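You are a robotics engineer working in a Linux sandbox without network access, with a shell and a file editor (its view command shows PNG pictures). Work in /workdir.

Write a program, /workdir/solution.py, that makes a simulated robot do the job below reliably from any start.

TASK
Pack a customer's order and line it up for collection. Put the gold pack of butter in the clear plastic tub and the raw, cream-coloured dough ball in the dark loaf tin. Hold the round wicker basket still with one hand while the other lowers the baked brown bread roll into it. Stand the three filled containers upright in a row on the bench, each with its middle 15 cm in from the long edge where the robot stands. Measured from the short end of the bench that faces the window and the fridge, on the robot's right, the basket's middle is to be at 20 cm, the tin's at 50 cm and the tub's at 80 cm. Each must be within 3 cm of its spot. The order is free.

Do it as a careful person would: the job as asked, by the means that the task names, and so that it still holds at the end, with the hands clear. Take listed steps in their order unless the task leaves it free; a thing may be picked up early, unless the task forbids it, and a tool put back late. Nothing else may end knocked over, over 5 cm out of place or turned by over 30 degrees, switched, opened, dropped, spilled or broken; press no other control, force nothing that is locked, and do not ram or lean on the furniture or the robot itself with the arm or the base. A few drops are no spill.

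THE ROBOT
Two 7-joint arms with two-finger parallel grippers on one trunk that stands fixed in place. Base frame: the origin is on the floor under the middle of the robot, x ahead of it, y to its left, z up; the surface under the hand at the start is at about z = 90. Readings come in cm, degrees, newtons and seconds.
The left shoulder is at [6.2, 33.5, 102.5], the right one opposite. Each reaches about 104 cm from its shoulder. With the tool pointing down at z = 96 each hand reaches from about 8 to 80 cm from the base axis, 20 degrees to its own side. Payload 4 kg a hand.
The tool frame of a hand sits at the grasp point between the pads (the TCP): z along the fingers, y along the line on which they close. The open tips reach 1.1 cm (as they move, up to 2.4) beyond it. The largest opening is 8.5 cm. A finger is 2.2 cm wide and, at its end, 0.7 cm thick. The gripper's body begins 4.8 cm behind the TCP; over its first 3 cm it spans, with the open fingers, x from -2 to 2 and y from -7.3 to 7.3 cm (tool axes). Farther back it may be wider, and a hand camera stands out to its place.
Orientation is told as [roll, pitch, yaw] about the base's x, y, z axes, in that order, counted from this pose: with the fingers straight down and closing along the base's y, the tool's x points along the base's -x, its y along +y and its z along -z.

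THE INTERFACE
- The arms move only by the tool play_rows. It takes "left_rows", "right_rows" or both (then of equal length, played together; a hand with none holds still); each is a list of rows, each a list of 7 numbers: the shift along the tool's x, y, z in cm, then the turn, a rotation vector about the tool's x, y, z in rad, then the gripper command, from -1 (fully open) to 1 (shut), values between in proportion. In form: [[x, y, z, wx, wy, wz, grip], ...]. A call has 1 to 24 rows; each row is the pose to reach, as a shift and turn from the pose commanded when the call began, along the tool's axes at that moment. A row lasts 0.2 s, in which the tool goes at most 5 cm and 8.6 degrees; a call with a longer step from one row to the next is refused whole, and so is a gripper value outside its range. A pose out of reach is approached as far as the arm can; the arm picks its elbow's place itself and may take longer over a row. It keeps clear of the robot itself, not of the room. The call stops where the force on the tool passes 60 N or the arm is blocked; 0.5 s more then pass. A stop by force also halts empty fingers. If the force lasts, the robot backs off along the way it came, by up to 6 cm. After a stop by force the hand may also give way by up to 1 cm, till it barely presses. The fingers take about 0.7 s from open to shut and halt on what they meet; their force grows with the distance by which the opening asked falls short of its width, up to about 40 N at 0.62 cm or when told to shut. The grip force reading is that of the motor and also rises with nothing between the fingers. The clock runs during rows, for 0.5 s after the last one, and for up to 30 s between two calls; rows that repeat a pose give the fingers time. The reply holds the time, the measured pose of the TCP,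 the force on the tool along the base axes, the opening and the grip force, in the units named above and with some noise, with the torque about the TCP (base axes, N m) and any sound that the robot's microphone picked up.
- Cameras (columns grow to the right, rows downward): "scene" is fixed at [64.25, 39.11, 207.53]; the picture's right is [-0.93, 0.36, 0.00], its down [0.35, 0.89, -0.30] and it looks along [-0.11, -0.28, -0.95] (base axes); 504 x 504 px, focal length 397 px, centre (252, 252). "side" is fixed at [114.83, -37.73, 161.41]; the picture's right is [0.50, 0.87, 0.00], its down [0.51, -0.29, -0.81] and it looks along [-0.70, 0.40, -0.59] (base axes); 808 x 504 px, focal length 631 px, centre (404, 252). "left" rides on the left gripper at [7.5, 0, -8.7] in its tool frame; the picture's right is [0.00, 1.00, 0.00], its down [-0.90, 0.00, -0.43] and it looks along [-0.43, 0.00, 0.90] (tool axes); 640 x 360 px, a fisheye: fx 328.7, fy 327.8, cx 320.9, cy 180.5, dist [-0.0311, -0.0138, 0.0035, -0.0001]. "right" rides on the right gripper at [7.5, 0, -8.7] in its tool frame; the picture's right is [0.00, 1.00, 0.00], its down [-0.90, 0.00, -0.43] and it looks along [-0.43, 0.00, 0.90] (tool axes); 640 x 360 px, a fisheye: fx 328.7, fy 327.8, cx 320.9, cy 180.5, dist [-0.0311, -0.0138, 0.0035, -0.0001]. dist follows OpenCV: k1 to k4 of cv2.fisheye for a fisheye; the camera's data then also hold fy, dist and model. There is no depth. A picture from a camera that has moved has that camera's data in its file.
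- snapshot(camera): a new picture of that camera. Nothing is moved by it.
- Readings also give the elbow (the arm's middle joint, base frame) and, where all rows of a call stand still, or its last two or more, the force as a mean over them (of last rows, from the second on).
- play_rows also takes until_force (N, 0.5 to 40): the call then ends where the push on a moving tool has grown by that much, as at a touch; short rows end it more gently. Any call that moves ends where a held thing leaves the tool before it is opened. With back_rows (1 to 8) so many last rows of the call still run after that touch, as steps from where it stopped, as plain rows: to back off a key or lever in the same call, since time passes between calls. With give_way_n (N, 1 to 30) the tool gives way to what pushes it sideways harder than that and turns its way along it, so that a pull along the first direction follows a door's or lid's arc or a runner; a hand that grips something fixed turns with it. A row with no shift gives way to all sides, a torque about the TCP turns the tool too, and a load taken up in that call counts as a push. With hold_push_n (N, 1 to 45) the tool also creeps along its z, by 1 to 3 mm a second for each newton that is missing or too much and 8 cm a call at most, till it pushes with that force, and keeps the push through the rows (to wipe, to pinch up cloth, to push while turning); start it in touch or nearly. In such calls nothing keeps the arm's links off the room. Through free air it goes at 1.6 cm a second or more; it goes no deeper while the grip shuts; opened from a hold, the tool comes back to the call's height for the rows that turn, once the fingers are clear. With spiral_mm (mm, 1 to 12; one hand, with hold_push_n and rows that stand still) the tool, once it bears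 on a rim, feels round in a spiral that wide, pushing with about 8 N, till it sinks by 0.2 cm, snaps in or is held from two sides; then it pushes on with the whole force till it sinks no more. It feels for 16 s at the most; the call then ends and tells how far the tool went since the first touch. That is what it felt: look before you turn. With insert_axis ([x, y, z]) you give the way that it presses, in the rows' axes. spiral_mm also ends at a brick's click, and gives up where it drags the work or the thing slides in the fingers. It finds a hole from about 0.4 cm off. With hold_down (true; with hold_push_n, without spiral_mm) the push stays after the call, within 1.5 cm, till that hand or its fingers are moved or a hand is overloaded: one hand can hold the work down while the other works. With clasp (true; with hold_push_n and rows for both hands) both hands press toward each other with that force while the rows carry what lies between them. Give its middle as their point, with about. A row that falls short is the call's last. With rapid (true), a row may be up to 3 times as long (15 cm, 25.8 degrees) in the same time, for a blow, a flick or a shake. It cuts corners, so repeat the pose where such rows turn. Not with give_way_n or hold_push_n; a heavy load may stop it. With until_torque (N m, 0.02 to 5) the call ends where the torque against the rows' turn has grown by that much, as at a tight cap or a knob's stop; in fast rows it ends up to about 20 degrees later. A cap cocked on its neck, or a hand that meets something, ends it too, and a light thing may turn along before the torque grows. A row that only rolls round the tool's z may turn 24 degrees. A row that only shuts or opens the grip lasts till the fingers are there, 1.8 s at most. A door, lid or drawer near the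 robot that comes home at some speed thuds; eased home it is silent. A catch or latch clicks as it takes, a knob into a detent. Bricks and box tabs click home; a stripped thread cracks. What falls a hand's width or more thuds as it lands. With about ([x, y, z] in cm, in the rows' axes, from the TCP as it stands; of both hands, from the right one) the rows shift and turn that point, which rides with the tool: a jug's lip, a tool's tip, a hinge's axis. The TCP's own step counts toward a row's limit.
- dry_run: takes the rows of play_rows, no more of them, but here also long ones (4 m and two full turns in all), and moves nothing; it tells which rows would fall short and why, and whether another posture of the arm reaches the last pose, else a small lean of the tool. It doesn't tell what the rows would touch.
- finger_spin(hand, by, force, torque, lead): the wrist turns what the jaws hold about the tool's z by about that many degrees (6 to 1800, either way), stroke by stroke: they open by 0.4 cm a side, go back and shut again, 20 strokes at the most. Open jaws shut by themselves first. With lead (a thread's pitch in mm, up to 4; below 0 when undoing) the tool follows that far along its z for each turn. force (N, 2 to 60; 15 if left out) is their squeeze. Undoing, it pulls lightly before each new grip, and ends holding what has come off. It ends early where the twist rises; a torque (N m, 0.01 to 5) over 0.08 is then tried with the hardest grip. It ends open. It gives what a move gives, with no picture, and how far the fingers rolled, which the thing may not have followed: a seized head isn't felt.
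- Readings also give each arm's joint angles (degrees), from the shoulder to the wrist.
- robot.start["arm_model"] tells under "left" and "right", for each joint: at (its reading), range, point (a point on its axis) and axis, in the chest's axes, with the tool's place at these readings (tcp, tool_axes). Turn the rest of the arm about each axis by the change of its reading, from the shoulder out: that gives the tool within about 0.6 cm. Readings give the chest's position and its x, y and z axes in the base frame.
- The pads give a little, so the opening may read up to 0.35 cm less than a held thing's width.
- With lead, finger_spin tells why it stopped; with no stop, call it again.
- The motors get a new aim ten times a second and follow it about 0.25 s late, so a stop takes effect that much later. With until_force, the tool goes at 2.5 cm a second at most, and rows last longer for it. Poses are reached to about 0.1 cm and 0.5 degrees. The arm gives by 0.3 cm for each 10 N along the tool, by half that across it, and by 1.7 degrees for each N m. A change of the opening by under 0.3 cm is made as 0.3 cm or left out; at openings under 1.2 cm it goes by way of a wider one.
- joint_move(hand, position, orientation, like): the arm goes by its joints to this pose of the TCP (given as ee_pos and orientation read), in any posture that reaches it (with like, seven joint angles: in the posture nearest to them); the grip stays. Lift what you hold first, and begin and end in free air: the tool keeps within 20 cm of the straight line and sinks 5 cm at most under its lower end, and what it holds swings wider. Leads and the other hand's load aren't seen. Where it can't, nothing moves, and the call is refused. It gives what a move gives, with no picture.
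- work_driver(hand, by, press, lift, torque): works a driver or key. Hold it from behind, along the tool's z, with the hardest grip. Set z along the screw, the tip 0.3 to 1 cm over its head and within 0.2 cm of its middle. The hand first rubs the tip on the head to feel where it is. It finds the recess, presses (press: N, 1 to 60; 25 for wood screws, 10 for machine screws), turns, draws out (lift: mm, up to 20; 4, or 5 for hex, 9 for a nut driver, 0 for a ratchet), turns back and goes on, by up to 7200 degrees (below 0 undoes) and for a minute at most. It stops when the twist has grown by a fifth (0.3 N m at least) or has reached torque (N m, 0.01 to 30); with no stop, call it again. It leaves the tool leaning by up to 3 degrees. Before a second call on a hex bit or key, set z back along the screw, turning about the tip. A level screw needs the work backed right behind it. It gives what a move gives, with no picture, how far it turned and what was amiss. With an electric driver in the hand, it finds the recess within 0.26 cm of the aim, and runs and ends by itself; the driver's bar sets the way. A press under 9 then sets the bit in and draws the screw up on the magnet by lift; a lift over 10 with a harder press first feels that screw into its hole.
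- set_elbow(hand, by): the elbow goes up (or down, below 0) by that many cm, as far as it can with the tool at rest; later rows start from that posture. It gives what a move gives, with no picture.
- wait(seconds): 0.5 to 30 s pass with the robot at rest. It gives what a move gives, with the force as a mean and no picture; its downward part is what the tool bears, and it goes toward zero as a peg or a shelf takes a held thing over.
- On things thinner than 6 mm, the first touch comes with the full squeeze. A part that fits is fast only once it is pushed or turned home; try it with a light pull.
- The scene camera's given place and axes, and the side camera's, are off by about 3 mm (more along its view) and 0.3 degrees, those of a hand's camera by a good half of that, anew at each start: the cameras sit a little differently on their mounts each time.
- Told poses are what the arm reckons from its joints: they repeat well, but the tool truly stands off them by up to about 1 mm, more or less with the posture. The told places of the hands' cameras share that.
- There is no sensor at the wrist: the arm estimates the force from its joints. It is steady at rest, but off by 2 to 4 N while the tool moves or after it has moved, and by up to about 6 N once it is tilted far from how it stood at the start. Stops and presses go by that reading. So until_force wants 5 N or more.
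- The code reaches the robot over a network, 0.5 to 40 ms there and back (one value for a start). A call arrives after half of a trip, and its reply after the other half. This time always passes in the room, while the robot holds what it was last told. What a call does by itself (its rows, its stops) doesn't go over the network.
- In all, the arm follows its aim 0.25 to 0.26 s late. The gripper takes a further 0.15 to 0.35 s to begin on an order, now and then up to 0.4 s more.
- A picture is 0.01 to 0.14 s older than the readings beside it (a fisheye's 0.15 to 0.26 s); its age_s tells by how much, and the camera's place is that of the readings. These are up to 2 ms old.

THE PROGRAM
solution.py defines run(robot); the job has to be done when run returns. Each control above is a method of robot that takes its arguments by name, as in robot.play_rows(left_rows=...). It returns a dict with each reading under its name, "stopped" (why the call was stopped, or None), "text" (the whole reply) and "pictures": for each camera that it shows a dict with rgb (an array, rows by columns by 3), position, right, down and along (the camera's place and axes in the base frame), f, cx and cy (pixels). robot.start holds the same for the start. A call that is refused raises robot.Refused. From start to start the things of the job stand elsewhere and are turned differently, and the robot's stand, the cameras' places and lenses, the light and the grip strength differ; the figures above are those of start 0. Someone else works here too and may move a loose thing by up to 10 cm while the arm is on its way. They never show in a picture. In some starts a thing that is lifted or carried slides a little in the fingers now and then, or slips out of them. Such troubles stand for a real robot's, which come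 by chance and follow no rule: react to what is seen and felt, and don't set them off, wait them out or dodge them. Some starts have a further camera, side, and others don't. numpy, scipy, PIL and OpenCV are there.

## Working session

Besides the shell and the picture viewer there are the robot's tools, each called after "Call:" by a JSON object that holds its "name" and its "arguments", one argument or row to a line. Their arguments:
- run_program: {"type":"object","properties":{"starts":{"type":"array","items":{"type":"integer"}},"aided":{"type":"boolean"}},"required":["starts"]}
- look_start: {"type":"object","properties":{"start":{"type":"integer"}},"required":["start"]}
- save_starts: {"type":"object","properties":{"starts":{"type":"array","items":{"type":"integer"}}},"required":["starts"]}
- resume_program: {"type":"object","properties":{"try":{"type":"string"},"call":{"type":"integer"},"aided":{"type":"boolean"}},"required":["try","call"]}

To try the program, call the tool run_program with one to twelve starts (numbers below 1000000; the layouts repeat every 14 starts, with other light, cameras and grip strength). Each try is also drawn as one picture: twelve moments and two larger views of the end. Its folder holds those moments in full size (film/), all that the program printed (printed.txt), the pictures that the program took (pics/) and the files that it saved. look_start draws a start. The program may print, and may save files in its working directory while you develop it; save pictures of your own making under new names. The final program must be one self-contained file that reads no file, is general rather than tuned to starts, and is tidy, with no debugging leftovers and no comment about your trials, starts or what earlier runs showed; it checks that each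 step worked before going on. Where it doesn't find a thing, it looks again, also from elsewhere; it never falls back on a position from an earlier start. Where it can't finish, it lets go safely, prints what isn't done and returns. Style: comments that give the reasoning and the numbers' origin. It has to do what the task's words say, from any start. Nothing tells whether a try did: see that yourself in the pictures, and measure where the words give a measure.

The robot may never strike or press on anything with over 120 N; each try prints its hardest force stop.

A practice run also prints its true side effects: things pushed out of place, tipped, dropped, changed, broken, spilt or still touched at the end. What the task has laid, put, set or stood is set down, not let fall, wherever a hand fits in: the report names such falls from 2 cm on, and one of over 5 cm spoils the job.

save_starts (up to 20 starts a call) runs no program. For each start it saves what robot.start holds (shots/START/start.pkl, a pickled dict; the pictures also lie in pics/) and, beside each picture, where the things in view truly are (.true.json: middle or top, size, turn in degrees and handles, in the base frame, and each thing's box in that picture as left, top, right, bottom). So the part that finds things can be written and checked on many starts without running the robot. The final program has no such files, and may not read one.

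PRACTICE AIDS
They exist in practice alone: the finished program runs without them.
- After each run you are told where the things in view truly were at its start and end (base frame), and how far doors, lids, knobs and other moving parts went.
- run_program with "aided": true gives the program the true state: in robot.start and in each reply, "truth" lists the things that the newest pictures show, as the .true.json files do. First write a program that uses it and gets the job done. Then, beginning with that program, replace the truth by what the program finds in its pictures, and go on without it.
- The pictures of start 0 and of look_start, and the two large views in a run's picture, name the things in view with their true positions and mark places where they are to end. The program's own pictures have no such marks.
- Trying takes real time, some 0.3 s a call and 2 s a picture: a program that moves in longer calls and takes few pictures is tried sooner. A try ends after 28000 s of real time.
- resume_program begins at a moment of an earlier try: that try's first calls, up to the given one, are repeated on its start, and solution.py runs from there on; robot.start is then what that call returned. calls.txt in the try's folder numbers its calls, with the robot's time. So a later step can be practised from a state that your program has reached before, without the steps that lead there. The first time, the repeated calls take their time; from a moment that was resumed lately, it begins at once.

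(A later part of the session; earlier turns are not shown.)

```bash
cd /workdir && f=runs/012_start60/log.txt; grep -E "STEP|MOVED|UNSEEN|Trying|BENCH|END|NONE" $f | cut -c1-170; awk '/STEP r dough/{c++} c==1' $f | head -32 | cut -c1-170; awk '/STEP l tub/{c++} c==1' $f | grep -E "^  \. |tub" | head -24| cut -c1-150; grep -hE "MOVED|UNSEEN|BENCH|END" runs/012_start6[12]/log.txt | cut -c1-170
```

```text
STEP r roll>basket (36 -40 y-300 l24)>(58 -25 y-260 l24) m9.2 hold(54 -18 y210 l15)
    roll ok 35.3 -41.0 y0 d1.6 sure 0.68 ['012sc'] MOVED 0.1s
    roll ok 36.0 -39.8 y0 d1.3 sure 0.68 ['013ri', '014sc', '012sc'] MOVED 0.2s
STEP r basket (50 -31 y-230 l15)>(38 -40 y-230 l15) m7.0
STEP l tin (54 4 y180 l22)>(45 1 y180 l22) m8.4
STEP r dough>tin (78 -14 y-30 l24)>(45 -5 y-90 l16) m4.5
    basket UNSEEN 45.6 -35.3 y0 d0.0 sure 0.00 ['027ri', '032ri', '042ri', '036sc', '028sc'] 0.0s
    roll UNSEEN 45.7 -35.2 y40 d0.0 sure 0.00 ['032ri', '042ri', '036sc', '039sc', '029sc'] 0.0s
Trying anew: the hand met something on its way to the dough.
STEP r dough>tin (78 -14 y-210 l24)>(45 -5 y-270 l16) m4.5
    basket UNSEEN 45.6 -35.3 y0 d0.0 sure 0.00 ['027ri', '032ri', '042ri', '052ri', '049sc'] 0.0s
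    roll UNSEEN 45.7 -35.2 y40 d0.0 sure 0.00 ['032ri', '042ri', '052ri', '049sc', '036sc'] 0.0s
STEP l butter>tub (46 35 y317 l0)>(66 26 y266 l0) m5.8
STEP l tub (58 26 y86 l8)>(37 25 y90 l8) m8.4
BENCH [ 29.76082324 -54.8803781   90.        ] -0.25
END {'tin': (np.float64(45.7), np.float64(-5.2)), 'basket': (np.float64(45.6), np.float64(-35.1)), 'tub': (np.float64(45.3), np.float64(25.4)), 'butter': (np.float64(44.9
STEP r dough>tin (78 -14 y-30 l24)>(45 -5 y-90 l16) m4.5
  . 176.8 r 12 [45.45, -1.48, 106.02] F [-0.6, 1.4, -0.3] o 8.53 0.0 J [35, 38, -23, 54, 24, 103, 37]   
  look ['043ri', '044sc']
    tin ok 45.4 -5.3 y-0 d0.1 sure 0.43 ['043ri', '039sc', '038sc', '037le', '044sc'] 0.5s
  . 181.4 r 12 [72.58, -10.71, 105.94] F [0.0, 1.2, 0.1] o 8.53 0.0 J [20, 50, -27, 35, 42, 87, 116]   
  look ['045ri', '046sc']
    dough ok 78.0 -13.7 y150 d0.0 sure 0.53 ['016sc', '012sc', '026sc', '036sc', '039sc'] 0.5s
  . 184.5 r 5 [75.82, -12.43, 97.47] F [-1.5, -2.6, 0.5] o 8.53 0.0 J [16, 55, -26, 41, 43, 77, 114]   
  look ['047ri', '048sc']
    tin ok 45.4 -5.3 y-0 d0.0 sure 0.59 ['043ri', '039sc', '038sc', '037le', '048sc'] 0.1s
    basket UNSEEN 45.6 -35.3 y0 d0.0 sure 0.00 ['027ri', '032ri', '042ri', '036sc', '028sc'] 0.0s
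    tub ok 65.8 25.6 y176 d0.0 sure 0.57 ['016sc', '012sc', '026sc', '039sc', '019sc'] 0.5s
    butter ok 45.5 34.9 y137 d0.0 sure 0.40 ['002le', '007le', '041le', '021le', '031le'] 0.2s
    roll UNSEEN 45.7 -35.2 y40 d0.0 sure 0.00 ['032ri', '042ri', '036sc', '039sc', '029sc'] 0.0s
    dough ok 78.0 -13.7 y150 d0.0 sure 0.00 ['016sc', '012sc', '036sc', '026sc', '039sc'] 0.4s
  . 189.8 r 7 [77.77, -13.29, 92.96] F [-2.8, 0.7, 3.6] o 8.53 0.1 J [15, 58, -25, 42, 43, 72, 114] {'until_force': 6.0} stopped in row 7 (right hand): the force on the t
Trying anew: the hand met something on its way to the dough.
  . 191.5 r 6 [77.64, -13.44, 92.88] F [-1.8, 1.5, 2.9] o 8.53 0.2 J [15, 58, -25, 43, 44, 71, 113]   
  . 193.7 r 8 [72.5, -10.52, 105.94] F [-0.9, -0.4, -2.1] o 8.53 0.0 J [20, 50, -26, 35, 41, 86, 116]   
  . 197.2 r 15 [29.95, -36.82, 121.73] F [1.6, 0.1, -0.4] o 8.53 0.0 J [-30, -8, -16, 82, -2, 106, 158]   
  look ['049sc', '050si', '051le', '052ri']
    tin ok 45.4 -5.3 y-0 d0.0 sure 0.48 ['043ri', '049sc', '039sc', '038sc', '037le'] 0.7s
    basket ok 45.6 -35.3 y0 d0.0 sure 0.70 ['027ri', '032ri', '042ri', '052ri', '049sc'] 0.1s
    tub ok 65.8 25.6 y176 d0.0 sure 0.57 ['016sc', '012sc', '049sc', '026sc', '039sc'] 1.0s
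    butter ok 45.5 34.9 y137 d0.0 sure 0.43 ['002le', '007le', '041le', '051le', '021le'] 2.8s
    roll ok 45.7 -35.2 y40 d0.0 sure 0.49 ['032ri', '042ri', '052ri', '049sc', '036sc'] 0.2s
    dough ok 78.0 -13.7 y150 d0.0 sure 0.71 ['016sc', '012sc', '049sc', '026sc', '036sc'] 0.2s
STEP l tub (58 26 y86 l8)>(37 25 y90 l8) m8.4
  . 315.4 l 9 [56.17, 26.47, 112.32] F [-0.9, 0.1, -1.1] o 3.99 0.1 J [12, 21, 7, 67, -2, 85, 88]   
    tub ok 66.1 25.8 y176 d0.2 sure 0.48 ['075le', '081le', '077sc', '082sc', '078si'] 0.7s
  . 318.4 l 4 [57.31, 26.48, 105.4] F [0.1, 0.7, 0.7] o 3.99 0.0 J [11, 23, 6, 77, -2, 72, 89]   
    tub ok 66.1 25.8 y176 d0.0 sure 0.41 ['075le', '081le', '077sc', '083le', '084sc'] 0.6s
  . 323.6 l 7 [58.17, 26.39, 99.51] F [-0.5, 0.4, -0.5] o 3.99 0.0 J [11, 26, 5, 83, -2, 63, 88] {'until_force': 8.0}  
  . 325.9 l 6 [58.18, 26.39, 99.54] F [-0.7, 0.2, 1.4] o 1.68 22.3 J [11, 26, 5, 83, -2, 63, 88]   
  . 327.4 l 1 [58.13, 26.33, 101.08] F [-1.3, 1.8, -5.6] o 1.68 21.9 J [11, 25, 5, 81, -2, 66, 88]   
  . 329.7 l 9 [37.26, 25.13, 101.26] F [4.0, -0.5, 3.5] o 1.72 21.8 J [17, -1, 1, 115, 2, 58, 73]   
  . 330.7 l 3 [37.1, 25.14, 101.26] F [-1.0, 0.0, -1.2] o 1.72 21.9 J [17, -2, 1, 115, 3, 58, 73] {'until_force': 8.0} stopped in row 2 (left hand): t
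  . 333.7 l 6 [37.13, 25.21, 101.14] F [-0.3, 0.0, 0.0] o 4.03 0.0 J [17, -1, 1, 115, 3, 58, 73]   
  . 334.8 l 3 [36.5, 25.16, 106.08] F [0.6, -1.5, -1.7] o 4.03 0.0 J [17, -4, 0, 109, 2, 68, 73]   
  . 335.8 l 2 [35.35, 25.12, 112.39] F [-0.6, 0.0, -2.1] o 4.03 0.0 J [17, -7, 0, 99, 2, 80, 73]   
    tub ok 45.3 25.1 y179 d0.2 sure 0.49 ['085le', '086sc'] 0.6s
  . 339.7 l 9 [30.02, 37.09, 121.48] F [-0.3, -1.8, -0.5] o 8.53 0.1 J [17, -9, 21, 83, 3, 106, 150]   
    tub ok 45.2 25.3 y179 d0.2 sure 0.58 ['085le', '087sc', '086sc', '089le', '088si'] 1.3s
  . 346.1 l 7 [40.09, 15.91, 122.9] F [0.0, 0.9, -0.5] o 8.53 0.0 J [31, 11, 6, 60, -1, 109, 154]   
  . 348.9 l 6 [39.99, 34.08, 123.01] F [-0.3, -0.2, -1.4] o 8.53 0.1 J [12, 5, 17, 67, -2, 108, 159]   
  . 351.2 l 4 [29.93, 37.03, 121.43] F [1.1, -2.3, 0.7] o 8.53 0.0 J [15, -10, 19, 84, 3, 105, 150]   
  . 353.1 r 7 [40.02, -15.93, 122.93] F [-0.3, -2.0, -1.1] o 8.48 0.0 J [-1, 16, -42, 58, 11, 110, 143]   
  . 355.9 r 6 [40.09, -34.11, 122.93] F [-1.3, 0.9, 0.7] o 8.48 0.1 J [-27, 7, -30, 66, 3, 107, 154]   
  . 358.2 r 4 [29.96, -36.99, 121.56] F [2.4, -1.7, 0.6] o 8.48 0.1 J [-35, -8, -20, 82, -3, 106, 160]   
    tub ok 45.3 25.4 y180 d0.2 sure 0.55 ['092le', '085le', '091le', '095sc', '087sc'] 1.3s
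    tub ok 45.3 25.4 y180 d0.0 sure 0.58 ['092le', '085le', '091le', '095sc', '087sc'] 1.2s
    tin UNSEEN 50.1 -10.6 y-0 d0.0 sure 0.00 ['053ri', '046sc', '049sc', '038sc', '039sc'] 0.0s
BENCH [ 35.  -60.5  90. ] 0.0
END {'tin': (np.float64(50.0), np.float64(-10.6)), 'basket': (np.float64(50.2), np.float64(-40.9)), 'tub': (np.float64(49.9), np.float64(19.5)), 'butter': (np.float64(50.
    basket ok 66.0 -40.2 y0 d1.2 sure 0.51 ['017ri', '018sc'] MOVED 0.2s
    roll ok 64.8 -39.8 y35 d1.3 sure 0.52 ['017ri', '018sc'] MOVED 0.1s
    basket UNSEEN 45.8 -36.1 y0 d0.0 sure 0.00 ['027ri', '029sc', '032ri', '028sc', '030si'] 0.0s
    roll UNSEEN 45.4 -35.9 y35 d0.0 sure 0.00 ['032ri', '029sc', '030si'] 0.0s
    tin UNSEEN 45.4 -5.5 y0 d0.0 sure 0.00 ['043ri', '039sc', '038sc', '037ri', '044sc'] 0.0s
BENCH [ 30.   -55.75  90.  ] 0.0
END {'tin': (np.float64(45.2), np.float64(-5.5)), 'basket': (np.float64(45.7), np.float64(-36.1)), 'tub': (np.float64(44.9), np.float64(24.2)), 'butter': (np.float64(45.1
```

View /workdir/runs/012_start60/film.png

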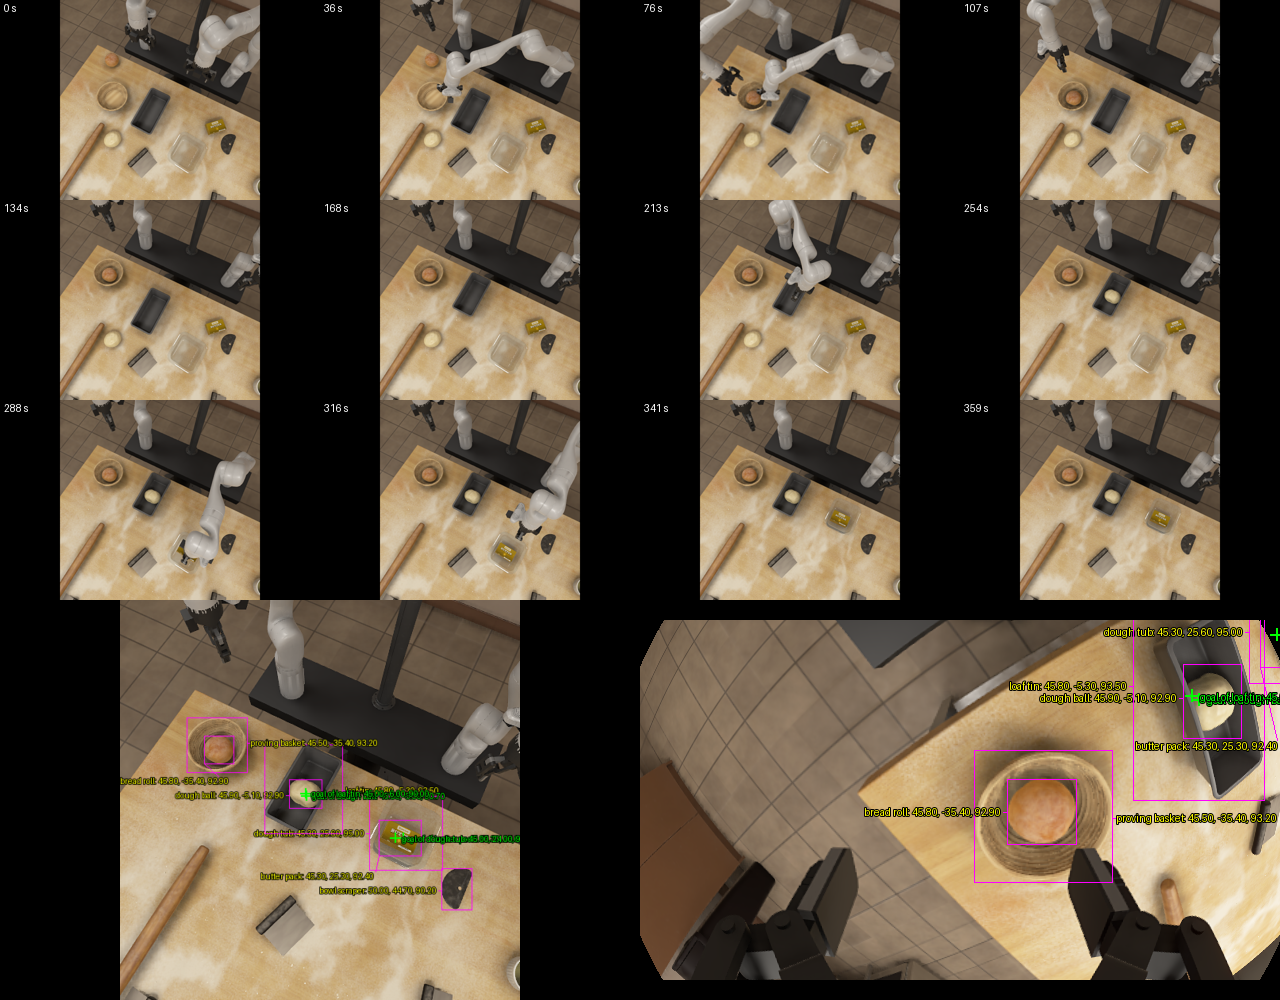

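```bash
cd /workdir && ls && ls dev && wc -l dev/p*.py && cat dev/mk.sh && cat dev/p0_head.py dev/p1_arm.py
```

```text
dev
pics
runs
shots
solution.py
src
start0
tmp
b1.py
b2.py
b3.py
base.py
cam.py
data.py
dbg1.py
e1.py
e2.py
e3.py
e4.py
e5.py
ev.py
f1.py
f2.py
f3.py
f4.py
f5.py
fit0.py
fit1.py
g1.py
g2.py
g3.py
g4.py
g5.py
lib.py
log.py
mk.sh
off.py
ov.py
plan_test.py
rec.py
s1.py
stub.py
t1.py
v1.py
v2.py
v3.py
v4.py
43 dev/plan_test.py
cd /workdir
P="src/p0_head.py src/p1_arm.py src/p3a_view.py src/p3b_match.py src/p3c_sight.py src/p2_plan.py src/p4_job.py"
case $1 in
 dev) cat $P dev/log.py dev/rec.py $2 > solution.py;;
 final) cat $P > solution.py;;
esac
python3 -c "import ast;ast.parse(open('solution.py').read())"; wc -l solution.pycat: dev/p0_head.py: No such file or directory
cat: dev/p1_arm.py: No such file or directory
```

```bash
cd /workdir && cat dev/p3a_view.py dev/p3b_match.py
```

```text
cat: dev/p3a_view.py: No such file or directory
cat: dev/p3b_match.py: No such file or directory
```

```bash
cd /workdir && wc -l src/*.py && cat src/p0_head.py src/p1_arm.py
```

```text
  208 src/p0_head.py
  236 src/p1_arm.py
  299 src/p2_plan.py
   65 src/p3a_view.py
  277 src/p3b_match.py
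  142 src/p3c_sight.py
  173 src/p4_job.py
 1400 total
"""Pack an order (butter in the tub, dough in the tin, roll in the basket) and line it up.

The program goes round one loop: look at the bench, plan the next step that is possible with room
to spare, look at its things from close by, do the step, and look again. No step relies on an
earlier one having worked, so a thing that was moved or has slipped is simply dealt with anew.

Lengths are in cm, angles in degrees, forces in N, places in the robot's base frame.
"""
from contextlib import suppress
from dataclasses import dataclass, replace
from functools import cache
from typing import Callable

import cv2
import numpy as np
from scipy import ndimage
from scipy.spatial.distance import cdist
from scipy.spatial.transform import Rotation

# ------------------------------------------------------------------------------------------------
# The job and its things
# ------------------------------------------------------------------------------------------------

BENCH_Z = 90.0                                          # from the robot's description
CONTENT = {"basket": "roll", "tin": "dough", "tub": "butter"}
FROM_END = {"basket": 20.0, "tin": 50.0, "tub": 80.0}   # from the task
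FROM_EDGE = 15.0                                        # from the task
ON_SPOT = 1.5       # the task allows 3 cm; the rest is left for errors of the cameras
FLOOR = 0.7         # thickness of a container's bottom
CLUTTER_TOP = BENCH_Z + 4.7     # other things on the bench are taken to be as tall as a rolling pin
WIDEST = 8.5        # the gripper's largest opening
UP = np.array([0.0, 0.0, 1.0])


@dataclass(frozen=True)
class Shape:
    """A thing's measured body: a rectangle with rounded corners, drawn up to its height."""
    half: tuple         # half length and half width
    corner: float       # radius of the corners
    height: float
    gape: float         # the opening of the fingers to come down on it,
    squeeze: float      # the one that is asked for to hold it,
    release: float      # and the one to let it go
    wall: float = 0.0   # containers: thickness at the rim
    flare: float = 0.0  # containers: slope of the wall
    pinch: float = 0.0  # containers: lean of the fingers at which it hangs level from its rim
    dome: float = 0.0   # soft things: radius by which the upper edge is rounded

    @property
    def held(self):
        """The opening while it is held."""
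        return self.wall or self.squeeze


SHAPES = {
    # A container is pinched by its rim, with 1.15 cm between the rim and each open pad.
    "basket": Shape((8.8, 8.8), 8.8, 6.3, 3.1, 0.0, 3.1, wall=0.8, flare=15, pinch=15),
    "tub": Shape((8.8, 8.1), 3.0, 10.0, 4.0, 0.0, 4.0, wall=1.7, flare=8, pinch=8),
    # The tin's rolled rim is a hinge between the pads; it stops sagging where the outer
    # fingertip meets the wall, some 10 degrees beyond the wall's own slope.
    "tin": Shape((12.5, 6.5), 1.5, 7.0, 3.3, 0.0, 3.3, wall=1.0, flare=13, pinch=22),
    # 0.4 cm less than its width gives about 20 N, eight times its weight. Opened any wider than
    # this to let it go, the finger links would jam in the tub.
    "butter": Shape((5.0, 3.1), 0.2, 4.0, 8.0, 5.8, 6.8),
    "butter on its side": Shape((5.0, 2.0), 0.2, 6.2, 6.5, 3.6, 4.8),   # as it may land if it slips
    "butter on its end": Shape((3.1, 2.0), 0.2, 10.0, 6.5, 3.6, 4.8),
    # These squeezes stay under the 7 N that dent soft food. Dough yields, so it needs more.
    "roll": Shape((4.45, 4.45), 4.45, 5.4, WIDEST, 6.6, WIDEST, dome=3.0),
    "dough": Shape((4.7, 4.2), 4.2, 4.8, WIDEST, 6.0, WIDEST, dome=2.5),
}
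SOFT = ("roll", "dough")
OPAQUE = ("tin", "basket")


def heading(angle):
    """Unit vectors in the bench's plane, as (..., 3)."""
    angle = np.radians(angle)
    return np.stack([np.cos(angle), np.sin(angle), np.zeros_like(angle)], -1)


def turn(axis, angle):
    """Rotation matrices about unit axes."""
    return Rotation.from_rotvec(np.radians(angle)[..., None] * np.asarray(axis)).as_matrix()


def wrap(angle, period=360.0):
    return (angle + period / 2) % period - period / 2


def rounded_box(x, y, half, corner):
    """Signed distance to a rounded rectangle round the origin, negative inside."""
    dx, dy = np.abs(x) - half[0] + corner, np.abs(y) - half[1] + corner
    outside = np.hypot(np.maximum(dx, 0), np.maximum(dy, 0))
    return outside + np.minimum(np.maximum(dx, dy), 0) - corner


def evenly(loop, count):
    """So many rows at even distances along a closed line; its first two columns are x and y."""
    loop = np.vstack([loop, loop[:1]])
    along = np.r_[0, np.cumsum(np.linalg.norm(np.diff(loop[:, :2], axis=0), axis=1))]
    at = np.linspace(0, along[-1], count, endpoint=False)
    return np.stack([np.interp(at, along, column) for column in loop.T], -1)


def outline(half, corner, spacing):
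    """Evenly spaced points on a rounded rectangle and their outward normals."""
    normals = heading(np.concatenate([np.linspace(a, a + 90, 24) for a in (0, 90, 180, 270)]))[:, :2]
    signs = np.repeat([[1, 1], [-1, 1], [-1, -1], [1, -1]], 24, axis=0)
    points = signs * (np.array(half) - corner) + corner * normals
    length = 4 * sum(half) - (8 - 2 * np.pi) * corner
    even = evenly(np.hstack([points, normals]), max(8, round(length / spacing)))
    return even[:, :2], even[:, 2:]


def slab(side, above):
    """Distance to an upright body, from the distances beside it and above it."""
    return (np.hypot(np.maximum(side, 0), np.maximum(above, 0))
            + np.minimum(np.maximum(side, above), 0))


@dataclass(frozen=True)
class Thing:
    name: str
    x: float
    y: float
    yaw: float = 0.0            # direction of its length
    foot: float = BENCH_Z
    stance: str = ""            # where it doesn't lie as usual

    @property
    def shape(self):
        return SHAPES[self.name + self.stance]

    @property
    def base(self):
        return np.array([self.x, self.y, self.foot])

    @property
    def axes(self):
        return turn(UP, self.yaw)

    def apart(self, other):
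        return float(np.hypot(self.x - other.x, self.y - other.y))

    def beside(self, points):
        """Distance of points from its outline as seen from above."""
        local = (points - self.base) @ self.axes
        return rounded_box(local[..., 0], local[..., 1], self.shape.half, self.shape.corner)

    def distance(self, points):
        """Distance of points from its body; a container counts as its wall alone."""
        shape, side, up = self.shape, self.beside(points), points[..., 2] - self.foot
        if not shape.wall:
            return slab(side + shape.dome, up - shape.height + shape.dome) - shape.dome
        sin, cos = np.sin(np.radians(shape.flare)), np.cos(np.radians(shape.flare))
        side, up = side + shape.wall / 2, up - shape.height + shape.wall / 2
        return np.hypot(side * cos - up * sin, np.maximum(side * sin + up * cos, 0)) - shape.wall / 2

    def hull(self):
        """Points round its bottom, its middle and its top."""
        shape = self.shape
        points, normals = outline(shape.half, shape.corner, 2.0)
        taper = np.tan(np.radians(shape.flare)) * shape.height
        rings = [np.c_[points - inset * normals, np.full(len(points), part * shape.height)]
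                 for part, inset in ((0, taper), (0.5, taper / 2), (1, shape.dome * 0.7))]
        return np.vstack(rings) @ self.axes.T + self.base

    def holds(self, item):
        return self.name in CONTENT and self.beside(item.base) < -2.5   # its wall and a bit

    def overlaps(self, other, gap):
        return min(self.beside(other.hull()).min(), other.beside(self.base)) < gap

    def differs(self, other):
        """Whether their outlines lie further apart than errors of the cameras explain."""
        points = outline(other.shape.half, other.shape.corner, 1.0)[0]
        gaps = self.beside(other.base + points @ other.axes[:, :2].T)
        return self.stance != other.stance or np.sqrt(np.mean(gaps ** 2)) > 1.1


def rearranged(things, moved):
    """The things by name once one of them has moved, together with whatever lies in it."""
    old, result = things.get(moved.name, moved), {**things, moved.name: moved}
    for item in things.values():
        if item.name not in CONTENT and old.holds(item):
            x, y, _ = moved.base + moved.axes @ old.axes.T @ (item.base - old.base)
            result[item.name] = replace(item, x=x, y=y, yaw=item.yaw + moved.yaw - old.yaw)
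    return result


@dataclass(frozen=True)
class Bench:
    corner: np.ndarray      # the near corner on the robot's right
    yaw: float              # direction from the near edge into the bench

    def inside(self, points):
        """How far points lie inside the two edges that are within the robot's reach."""
        return ((points - self.corner) @ turn(UP, self.yaw))[..., :2].min(-1)

    def spot(self, name):
        x, y, _ = self.corner + turn(UP, self.yaw) @ [FROM_EDGE, FROM_END[name], 0]
        return Thing(name, x, y, self.yaw)


class Setback(Exception):
    """A step can't go on as planned; the bench has to be looked at again."""


# ------------------------------------------------------------------------------------------------
# The arms
# ------------------------------------------------------------------------------------------------

UPPER_ARM, FOREARM, HAND = 42.1, 31.4, 30.9     # joint to joint in the robot's arm model
STRAIGHT_DOWN = np.diag([-1.0, 1.0, -1.0])      # the tool's axes at orientation [0, 0, 0]
TRAVEL_Z = BENCH_Z + 16.0       # the fingertips then pass 3.5 cm over the tub, the tallest thing
PADS = 12                       # the first so many of hand_balls() are the finger pads


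@dataclass(frozen=True)
class Pose:
    """Place (..., 3) and axes (..., 3, 3) of a tool; one pose or an array of them."""
    at: np.ndarray
    axes: np.ndarray

    def __getitem__(self, index):
        return Pose(self.at[index], self.axes[index])

    def __len__(self):
        return len(self.at)

    def raised(self, by):
        return Pose(self.at + np.asarray(by)[..., None] * UP, self.axes)

    def backed(self, by):
        return Pose(self.at - np.asarray(by)[..., None] * self.axes[..., 2], self.axes)

    def hover(self):
        """Drawn back along the fingers to the travelling height, and far enough for an overview."""
        return self.backed(np.maximum(13.0, (self.at[..., 2] - TRAVEL_Z) / self.axes[..., 2, 2]))

    def carried(self, start, end):
        """The pose that keeps its hold on a thing which goes from start to end."""
        spin = end.axes @ start.axes.T
        return Pose(end.base + (self.at - start.base) @ spin.T, spin @ self.axes)

    def points(self, local):
        return self.at[..., None, :] + local @ np.swapaxes(self.axes, -1, -2)

    def local(self, points):
        return (points - self.at) @ self.axes


def stacked(poses):
    return Pose(np.stack([pose.at for pose in poses]), np.stack([pose.axes for pose in poses]))


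def pitched(yaw, pitch):
    """Tool axes with both fingers equally high; a positive pitch lowers the camera's side."""
    return turn(UP, yaw) @ turn([0, 1, 0], -np.asarray(pitch)) @ STRAIGHT_DOWN


def tip_reach(opening):
    """How far the fingertips stand beyond the TCP: they swing on 5.7 cm links, 1.1 to 2.4 cm."""
    return np.sqrt(5.7 ** 2 - (opening / 2 - 0.6) ** 2) - 3.27


def hand_balls(opening):
    """Balls (middles, radii) that cover the hand, in tool axes; measured from its outline."""
    tip, pad = tip_reach(opening), opening / 2 + 0.6
    knuckle = np.array([pad + 1.4, tip - 4.7])
    crank = np.array([5.4 + 0.08 * opening, -6.3 - 0.27 * opening])
    sides = (-1, 1)
    balls = [(0.5 * a, b * pad, tip - z, 0.65) for a in sides for b in sides for z in (0.6, 1.8, 3.0)]
    for y, z in np.linspace(knuckle, crank, 3):
        balls += [(0.8 * a, b * y, z, 1.05) for a in sides for b in sides]
    for b in sides:
        balls += [(0, 1.5 * b, -6.8, 2.0),          # palm
                  (7.9, 0.8 * b, -9.7, 1.95),       # camera
                  (5.8, 2.4 * b, -16.5, 2.4),       # housing on the wrist
                  (-4.4, 0, -10.2 + b, 1.75)]       # box opposite the camera
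    balls += [(5, 0, -11.5, 1.5), (0, 0, -12, 3.9)] + [(0, 0, z, 4.8) for z in (-17, -22, -27, -31)]
    balls = np.array(balls, float)
    return balls[:, :3], balls[:, 3]


class Arm:
    """One arm: what it reaches, and its moves in the base frame."""

    def __init__(self, robot, name):
        self.robot, self.name = robot, name
        self.side = 1 if name == "left" else -1
        joints = robot.start["arm_model"][name]["point"]
        self.shoulder = np.array([*joints[0][:2], joints[1][2]]) + robot.start["chest position"]
        self.reply = robot.start
        self.asked = WIDEST
        # At rest the hand is by its shoulder, out of the other's way, and looks over the bench.
        self.rest = Pose(self.shoulder + [24.0, self.side * 4.0, 19.0], pitched(self.side * 35.0, 0))

    def read(self, key):
        return self.reply[f"{self.name}_{key}"]

    @property
    def pose(self):
        axes = Rotation.from_euler("xyz", self.read("orientation"), degrees=True).as_matrix()
        return Pose(np.array(self.read("ee_pos"), float), axes @ STRAIGHT_DOWN)

    def posture(self, pose):
        """With the elbow up: the wrist's bearing and distance, the forearm's direction, and the
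        last joint's twist, counted from the gap in its range."""
        reach = pose.at - HAND * pose.axes[..., 2] - self.shoulder
        far = np.linalg.norm(reach, axis=-1)
        bearing = np.degrees(np.arctan2(reach[..., 1], reach[..., 0]))
        cosine = (far ** 2 + FOREARM ** 2 - UPPER_ARM ** 2) / (2 * far * FOREARM)
        rise = (np.arcsin(reach[..., 2] / far) - np.arccos(np.clip(cosine, -1, 1)))[..., None]
        forearm = np.cos(rise) * heading(bearing) + np.sin(rise) * UP
        hinge = np.cross(forearm, pose.axes[..., 2])
        twist = np.arctan2(-(hinge * pose.axes[..., 0]).sum(-1), (hinge * pose.axes[..., 1]).sum(-1))
        return bearing, far, forearm, self.side * np.degrees(twist) % 360

    def slack(self, pose):
        """Room to the ends of the joints' ranges, as cm at the tool; negative is out of reach.

        The elbow is straight at 73.5 cm and folded at 24 cm, the wrist bends by 117 degrees and
        the last joint stops 5 degrees short of its gap. A margin is kept from each."""
        _, far, forearm, twist = self.posture(pose)
        bend = np.degrees(np.arccos(np.clip((forearm * pose.axes[..., 2]).sum(-1), -1, 1)))
        return np.min([72.0 - far, far - 28.0, (112 - bend) / 3, (bend - 20) / 3,
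                       (160 - np.abs(twist - 180)) / 4], axis=0)

    def balls(self, pose, opening, elbow=None):
        """Balls that cover the hand, the forearm and the upper arm at one pose."""
        middles, radii = hand_balls(opening)
        wrist = pose.at - HAND * pose.axes[:, 2]
        elbow = wrist - FOREARM * self.posture(pose)[2] if elbow is None else elbow
        links = np.vstack([np.linspace(wrist, elbow, 6), np.linspace(elbow, self.shoulder, 7)])
        return np.vstack([pose.points(middles), links]), np.r_[radii, np.full(len(links), 7.0)]

    def yaw_and_lean(self, pose):
        """Split the tool's axes into a yaw, taken the way round that the last joint can go, and a
        lean (rotation vector) that follows it."""
        along = pose.axes[:, 2]
        axis = np.cross(-UP, along)
        lean = axis / max(np.linalg.norm(axis), 1e-9) * np.arccos(np.clip(-along[2], -1, 1))
        across = Rotation.from_rotvec(-lean).apply(pose.axes[:, 1])
        bearing, _, _, twist = self.posture(pose)
        about = bearing + self.side * twist
        return about + wrap(np.degrees(np.arctan2(-across[0], across[1])) - about), lean

    def between(self, start, end, level=False, via=None, step=3.5):
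        """Poses from start to end in steps that a row may take. With level, the lean turns along
        with the yaw, so that a held thing stays as level as it was."""
        (yaw0, lean0), (yaw1, lean1) = self.yaw_and_lean(start), self.yaw_and_lean(end)
        if level:
            lean0, lean1 = turn(UP, -yaw0) @ lean0, turn(UP, -yaw1) @ lean1
        corners = np.array([start.at, (start.at + end.at) / 2 if via is None else via, end.at])
        along = np.r_[0, np.cumsum(np.linalg.norm(np.diff(corners, axis=0), axis=1) + 1e-6)]
        angle = abs(yaw1 - yaw0) + np.degrees(np.linalg.norm(lean1 - lean0))
        count = int(max(along[-1] / step, angle / 7.0)) + 1     # a row may turn by 8.6 degrees
        part = np.arange(1, count + 1) / count
        at = np.stack([np.interp(part * along[-1], along, column) for column in corners.T], -1)
        yaws = turn(UP, yaw0 + part * (yaw1 - yaw0))
        leans = Rotation.from_rotvec(lean0 + part[:, None] * (lean1 - lean0)).as_matrix()
        return Pose(at, (yaws @ leans if level else leans @ yaws) @ STRAIGHT_DOWN)

    def play(self, steps, **options):
        """Play rows of (shift, turn); the reason comes back if the call was stopped."""
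        grip = 1 - 2 * self.asked / WIDEST
        rows = [[*map(float, step), grip] for step in steps]
        try:
            self.reply = self.robot.play_rows(**{f"{self.name}_rows": rows}, **options)
        except self.robot.Refused as refusal:
            return f"a move was refused ({refusal})"
        return self.reply["stopped"]

    def follow(self, path, **options):
        for first in range(0, len(path), 24):       # a call takes 24 rows
            now, part = self.pose, path[first:first + 24]
            turns = Rotation.from_matrix(now.axes.T @ part.axes).as_rotvec()
            steps = np.c_[now.local(part.at), turns]
            # Where the arm fell short, the way on from there is longer than a row may be.
            if np.linalg.norm(steps[0, :3]) > 4.9 or np.linalg.norm(steps[0, 3:]) > 0.148:
                return "the arm fell short"
            stopped = self.play(steps, **options)
            if stopped:
                return stopped
        return None

    def move(self, end, level=False, via=None, step=3.5):
        """Go to a pose through free air, and make sure of being there."""
        for _ in range(3):
            stopped = self.follow(self.between(self.pose, end, level, via, step))
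            if stopped and stopped != "the arm fell short":
                raise Setback(stopped)
            via, now = None, self.pose
            askew = np.degrees(Rotation.from_matrix(now.axes.T @ end.axes).magnitude())
            if np.linalg.norm(now.at - end.at) < 0.8 and askew < 2.5:
                return
        raise Setback(f"the {self.name} hand doesn't get to its pose")

    def feel(self, end, force):
        """Go straight to a pose until something pushes back; gives the distance left to go."""
        stopped = self.follow(self.between(self.pose, end, step=0.9), until_force=force)
        if stopped and "left the tool" in stopped:
            raise Setback(stopped)
        return float(np.linalg.norm(self.pose.at - end.at))

    def grip(self, opening, keep_tips=False):
        """Set the fingers and give them time. With keep_tips the hand draws back by as much as
        the closing fingers lengthen, so that they don't press their thing into the bench."""
        back = tip_reach(opening) - tip_reach(self.asked) if keep_tips else 0.0
        self.asked = opening
        self.play([[0, 0, -back * part, 0, 0, 0] for part in (0.3, 0.7, 1, 1, 1, 1)])
        return self.read("opening")

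    def holding(self):
        """Whether something is between the fingers. Empty ones read up to 0.5 N, and a soft thing
        gives only 1 to 2 N, so a low reading is taken again."""
        for _ in range(3):
            if self.read("finger_force") > 0.7 and self.read("opening") > 0.3:
                return True
            self.reply = self.robot.wait(seconds=0.5)
        return False

    def withdraw(self):
        """Draw the empty hand back along its fingers, up to the travelling height."""
        now = self.pose
        if now.at[2] < TRAVEL_Z - 1:
            back = now.backed((now.at[2] - TRAVEL_Z) / now.axes[2, 2])
            self.follow(self.between(now, back, step=2.0))

    def travel(self, end, opening=WIDEST):
        """Take the empty hand over everything on the bench to a pose that is as high."""
        self.withdraw()
        self.asked = opening
        self.move(end)

    def visit(self, end):
        """Travel to a pose where it doesn't matter much if the hand falls short."""
        if np.linalg.norm(self.pose.at - end.at) > 2:
            with suppress(Setback):
                self.travel(end)
```

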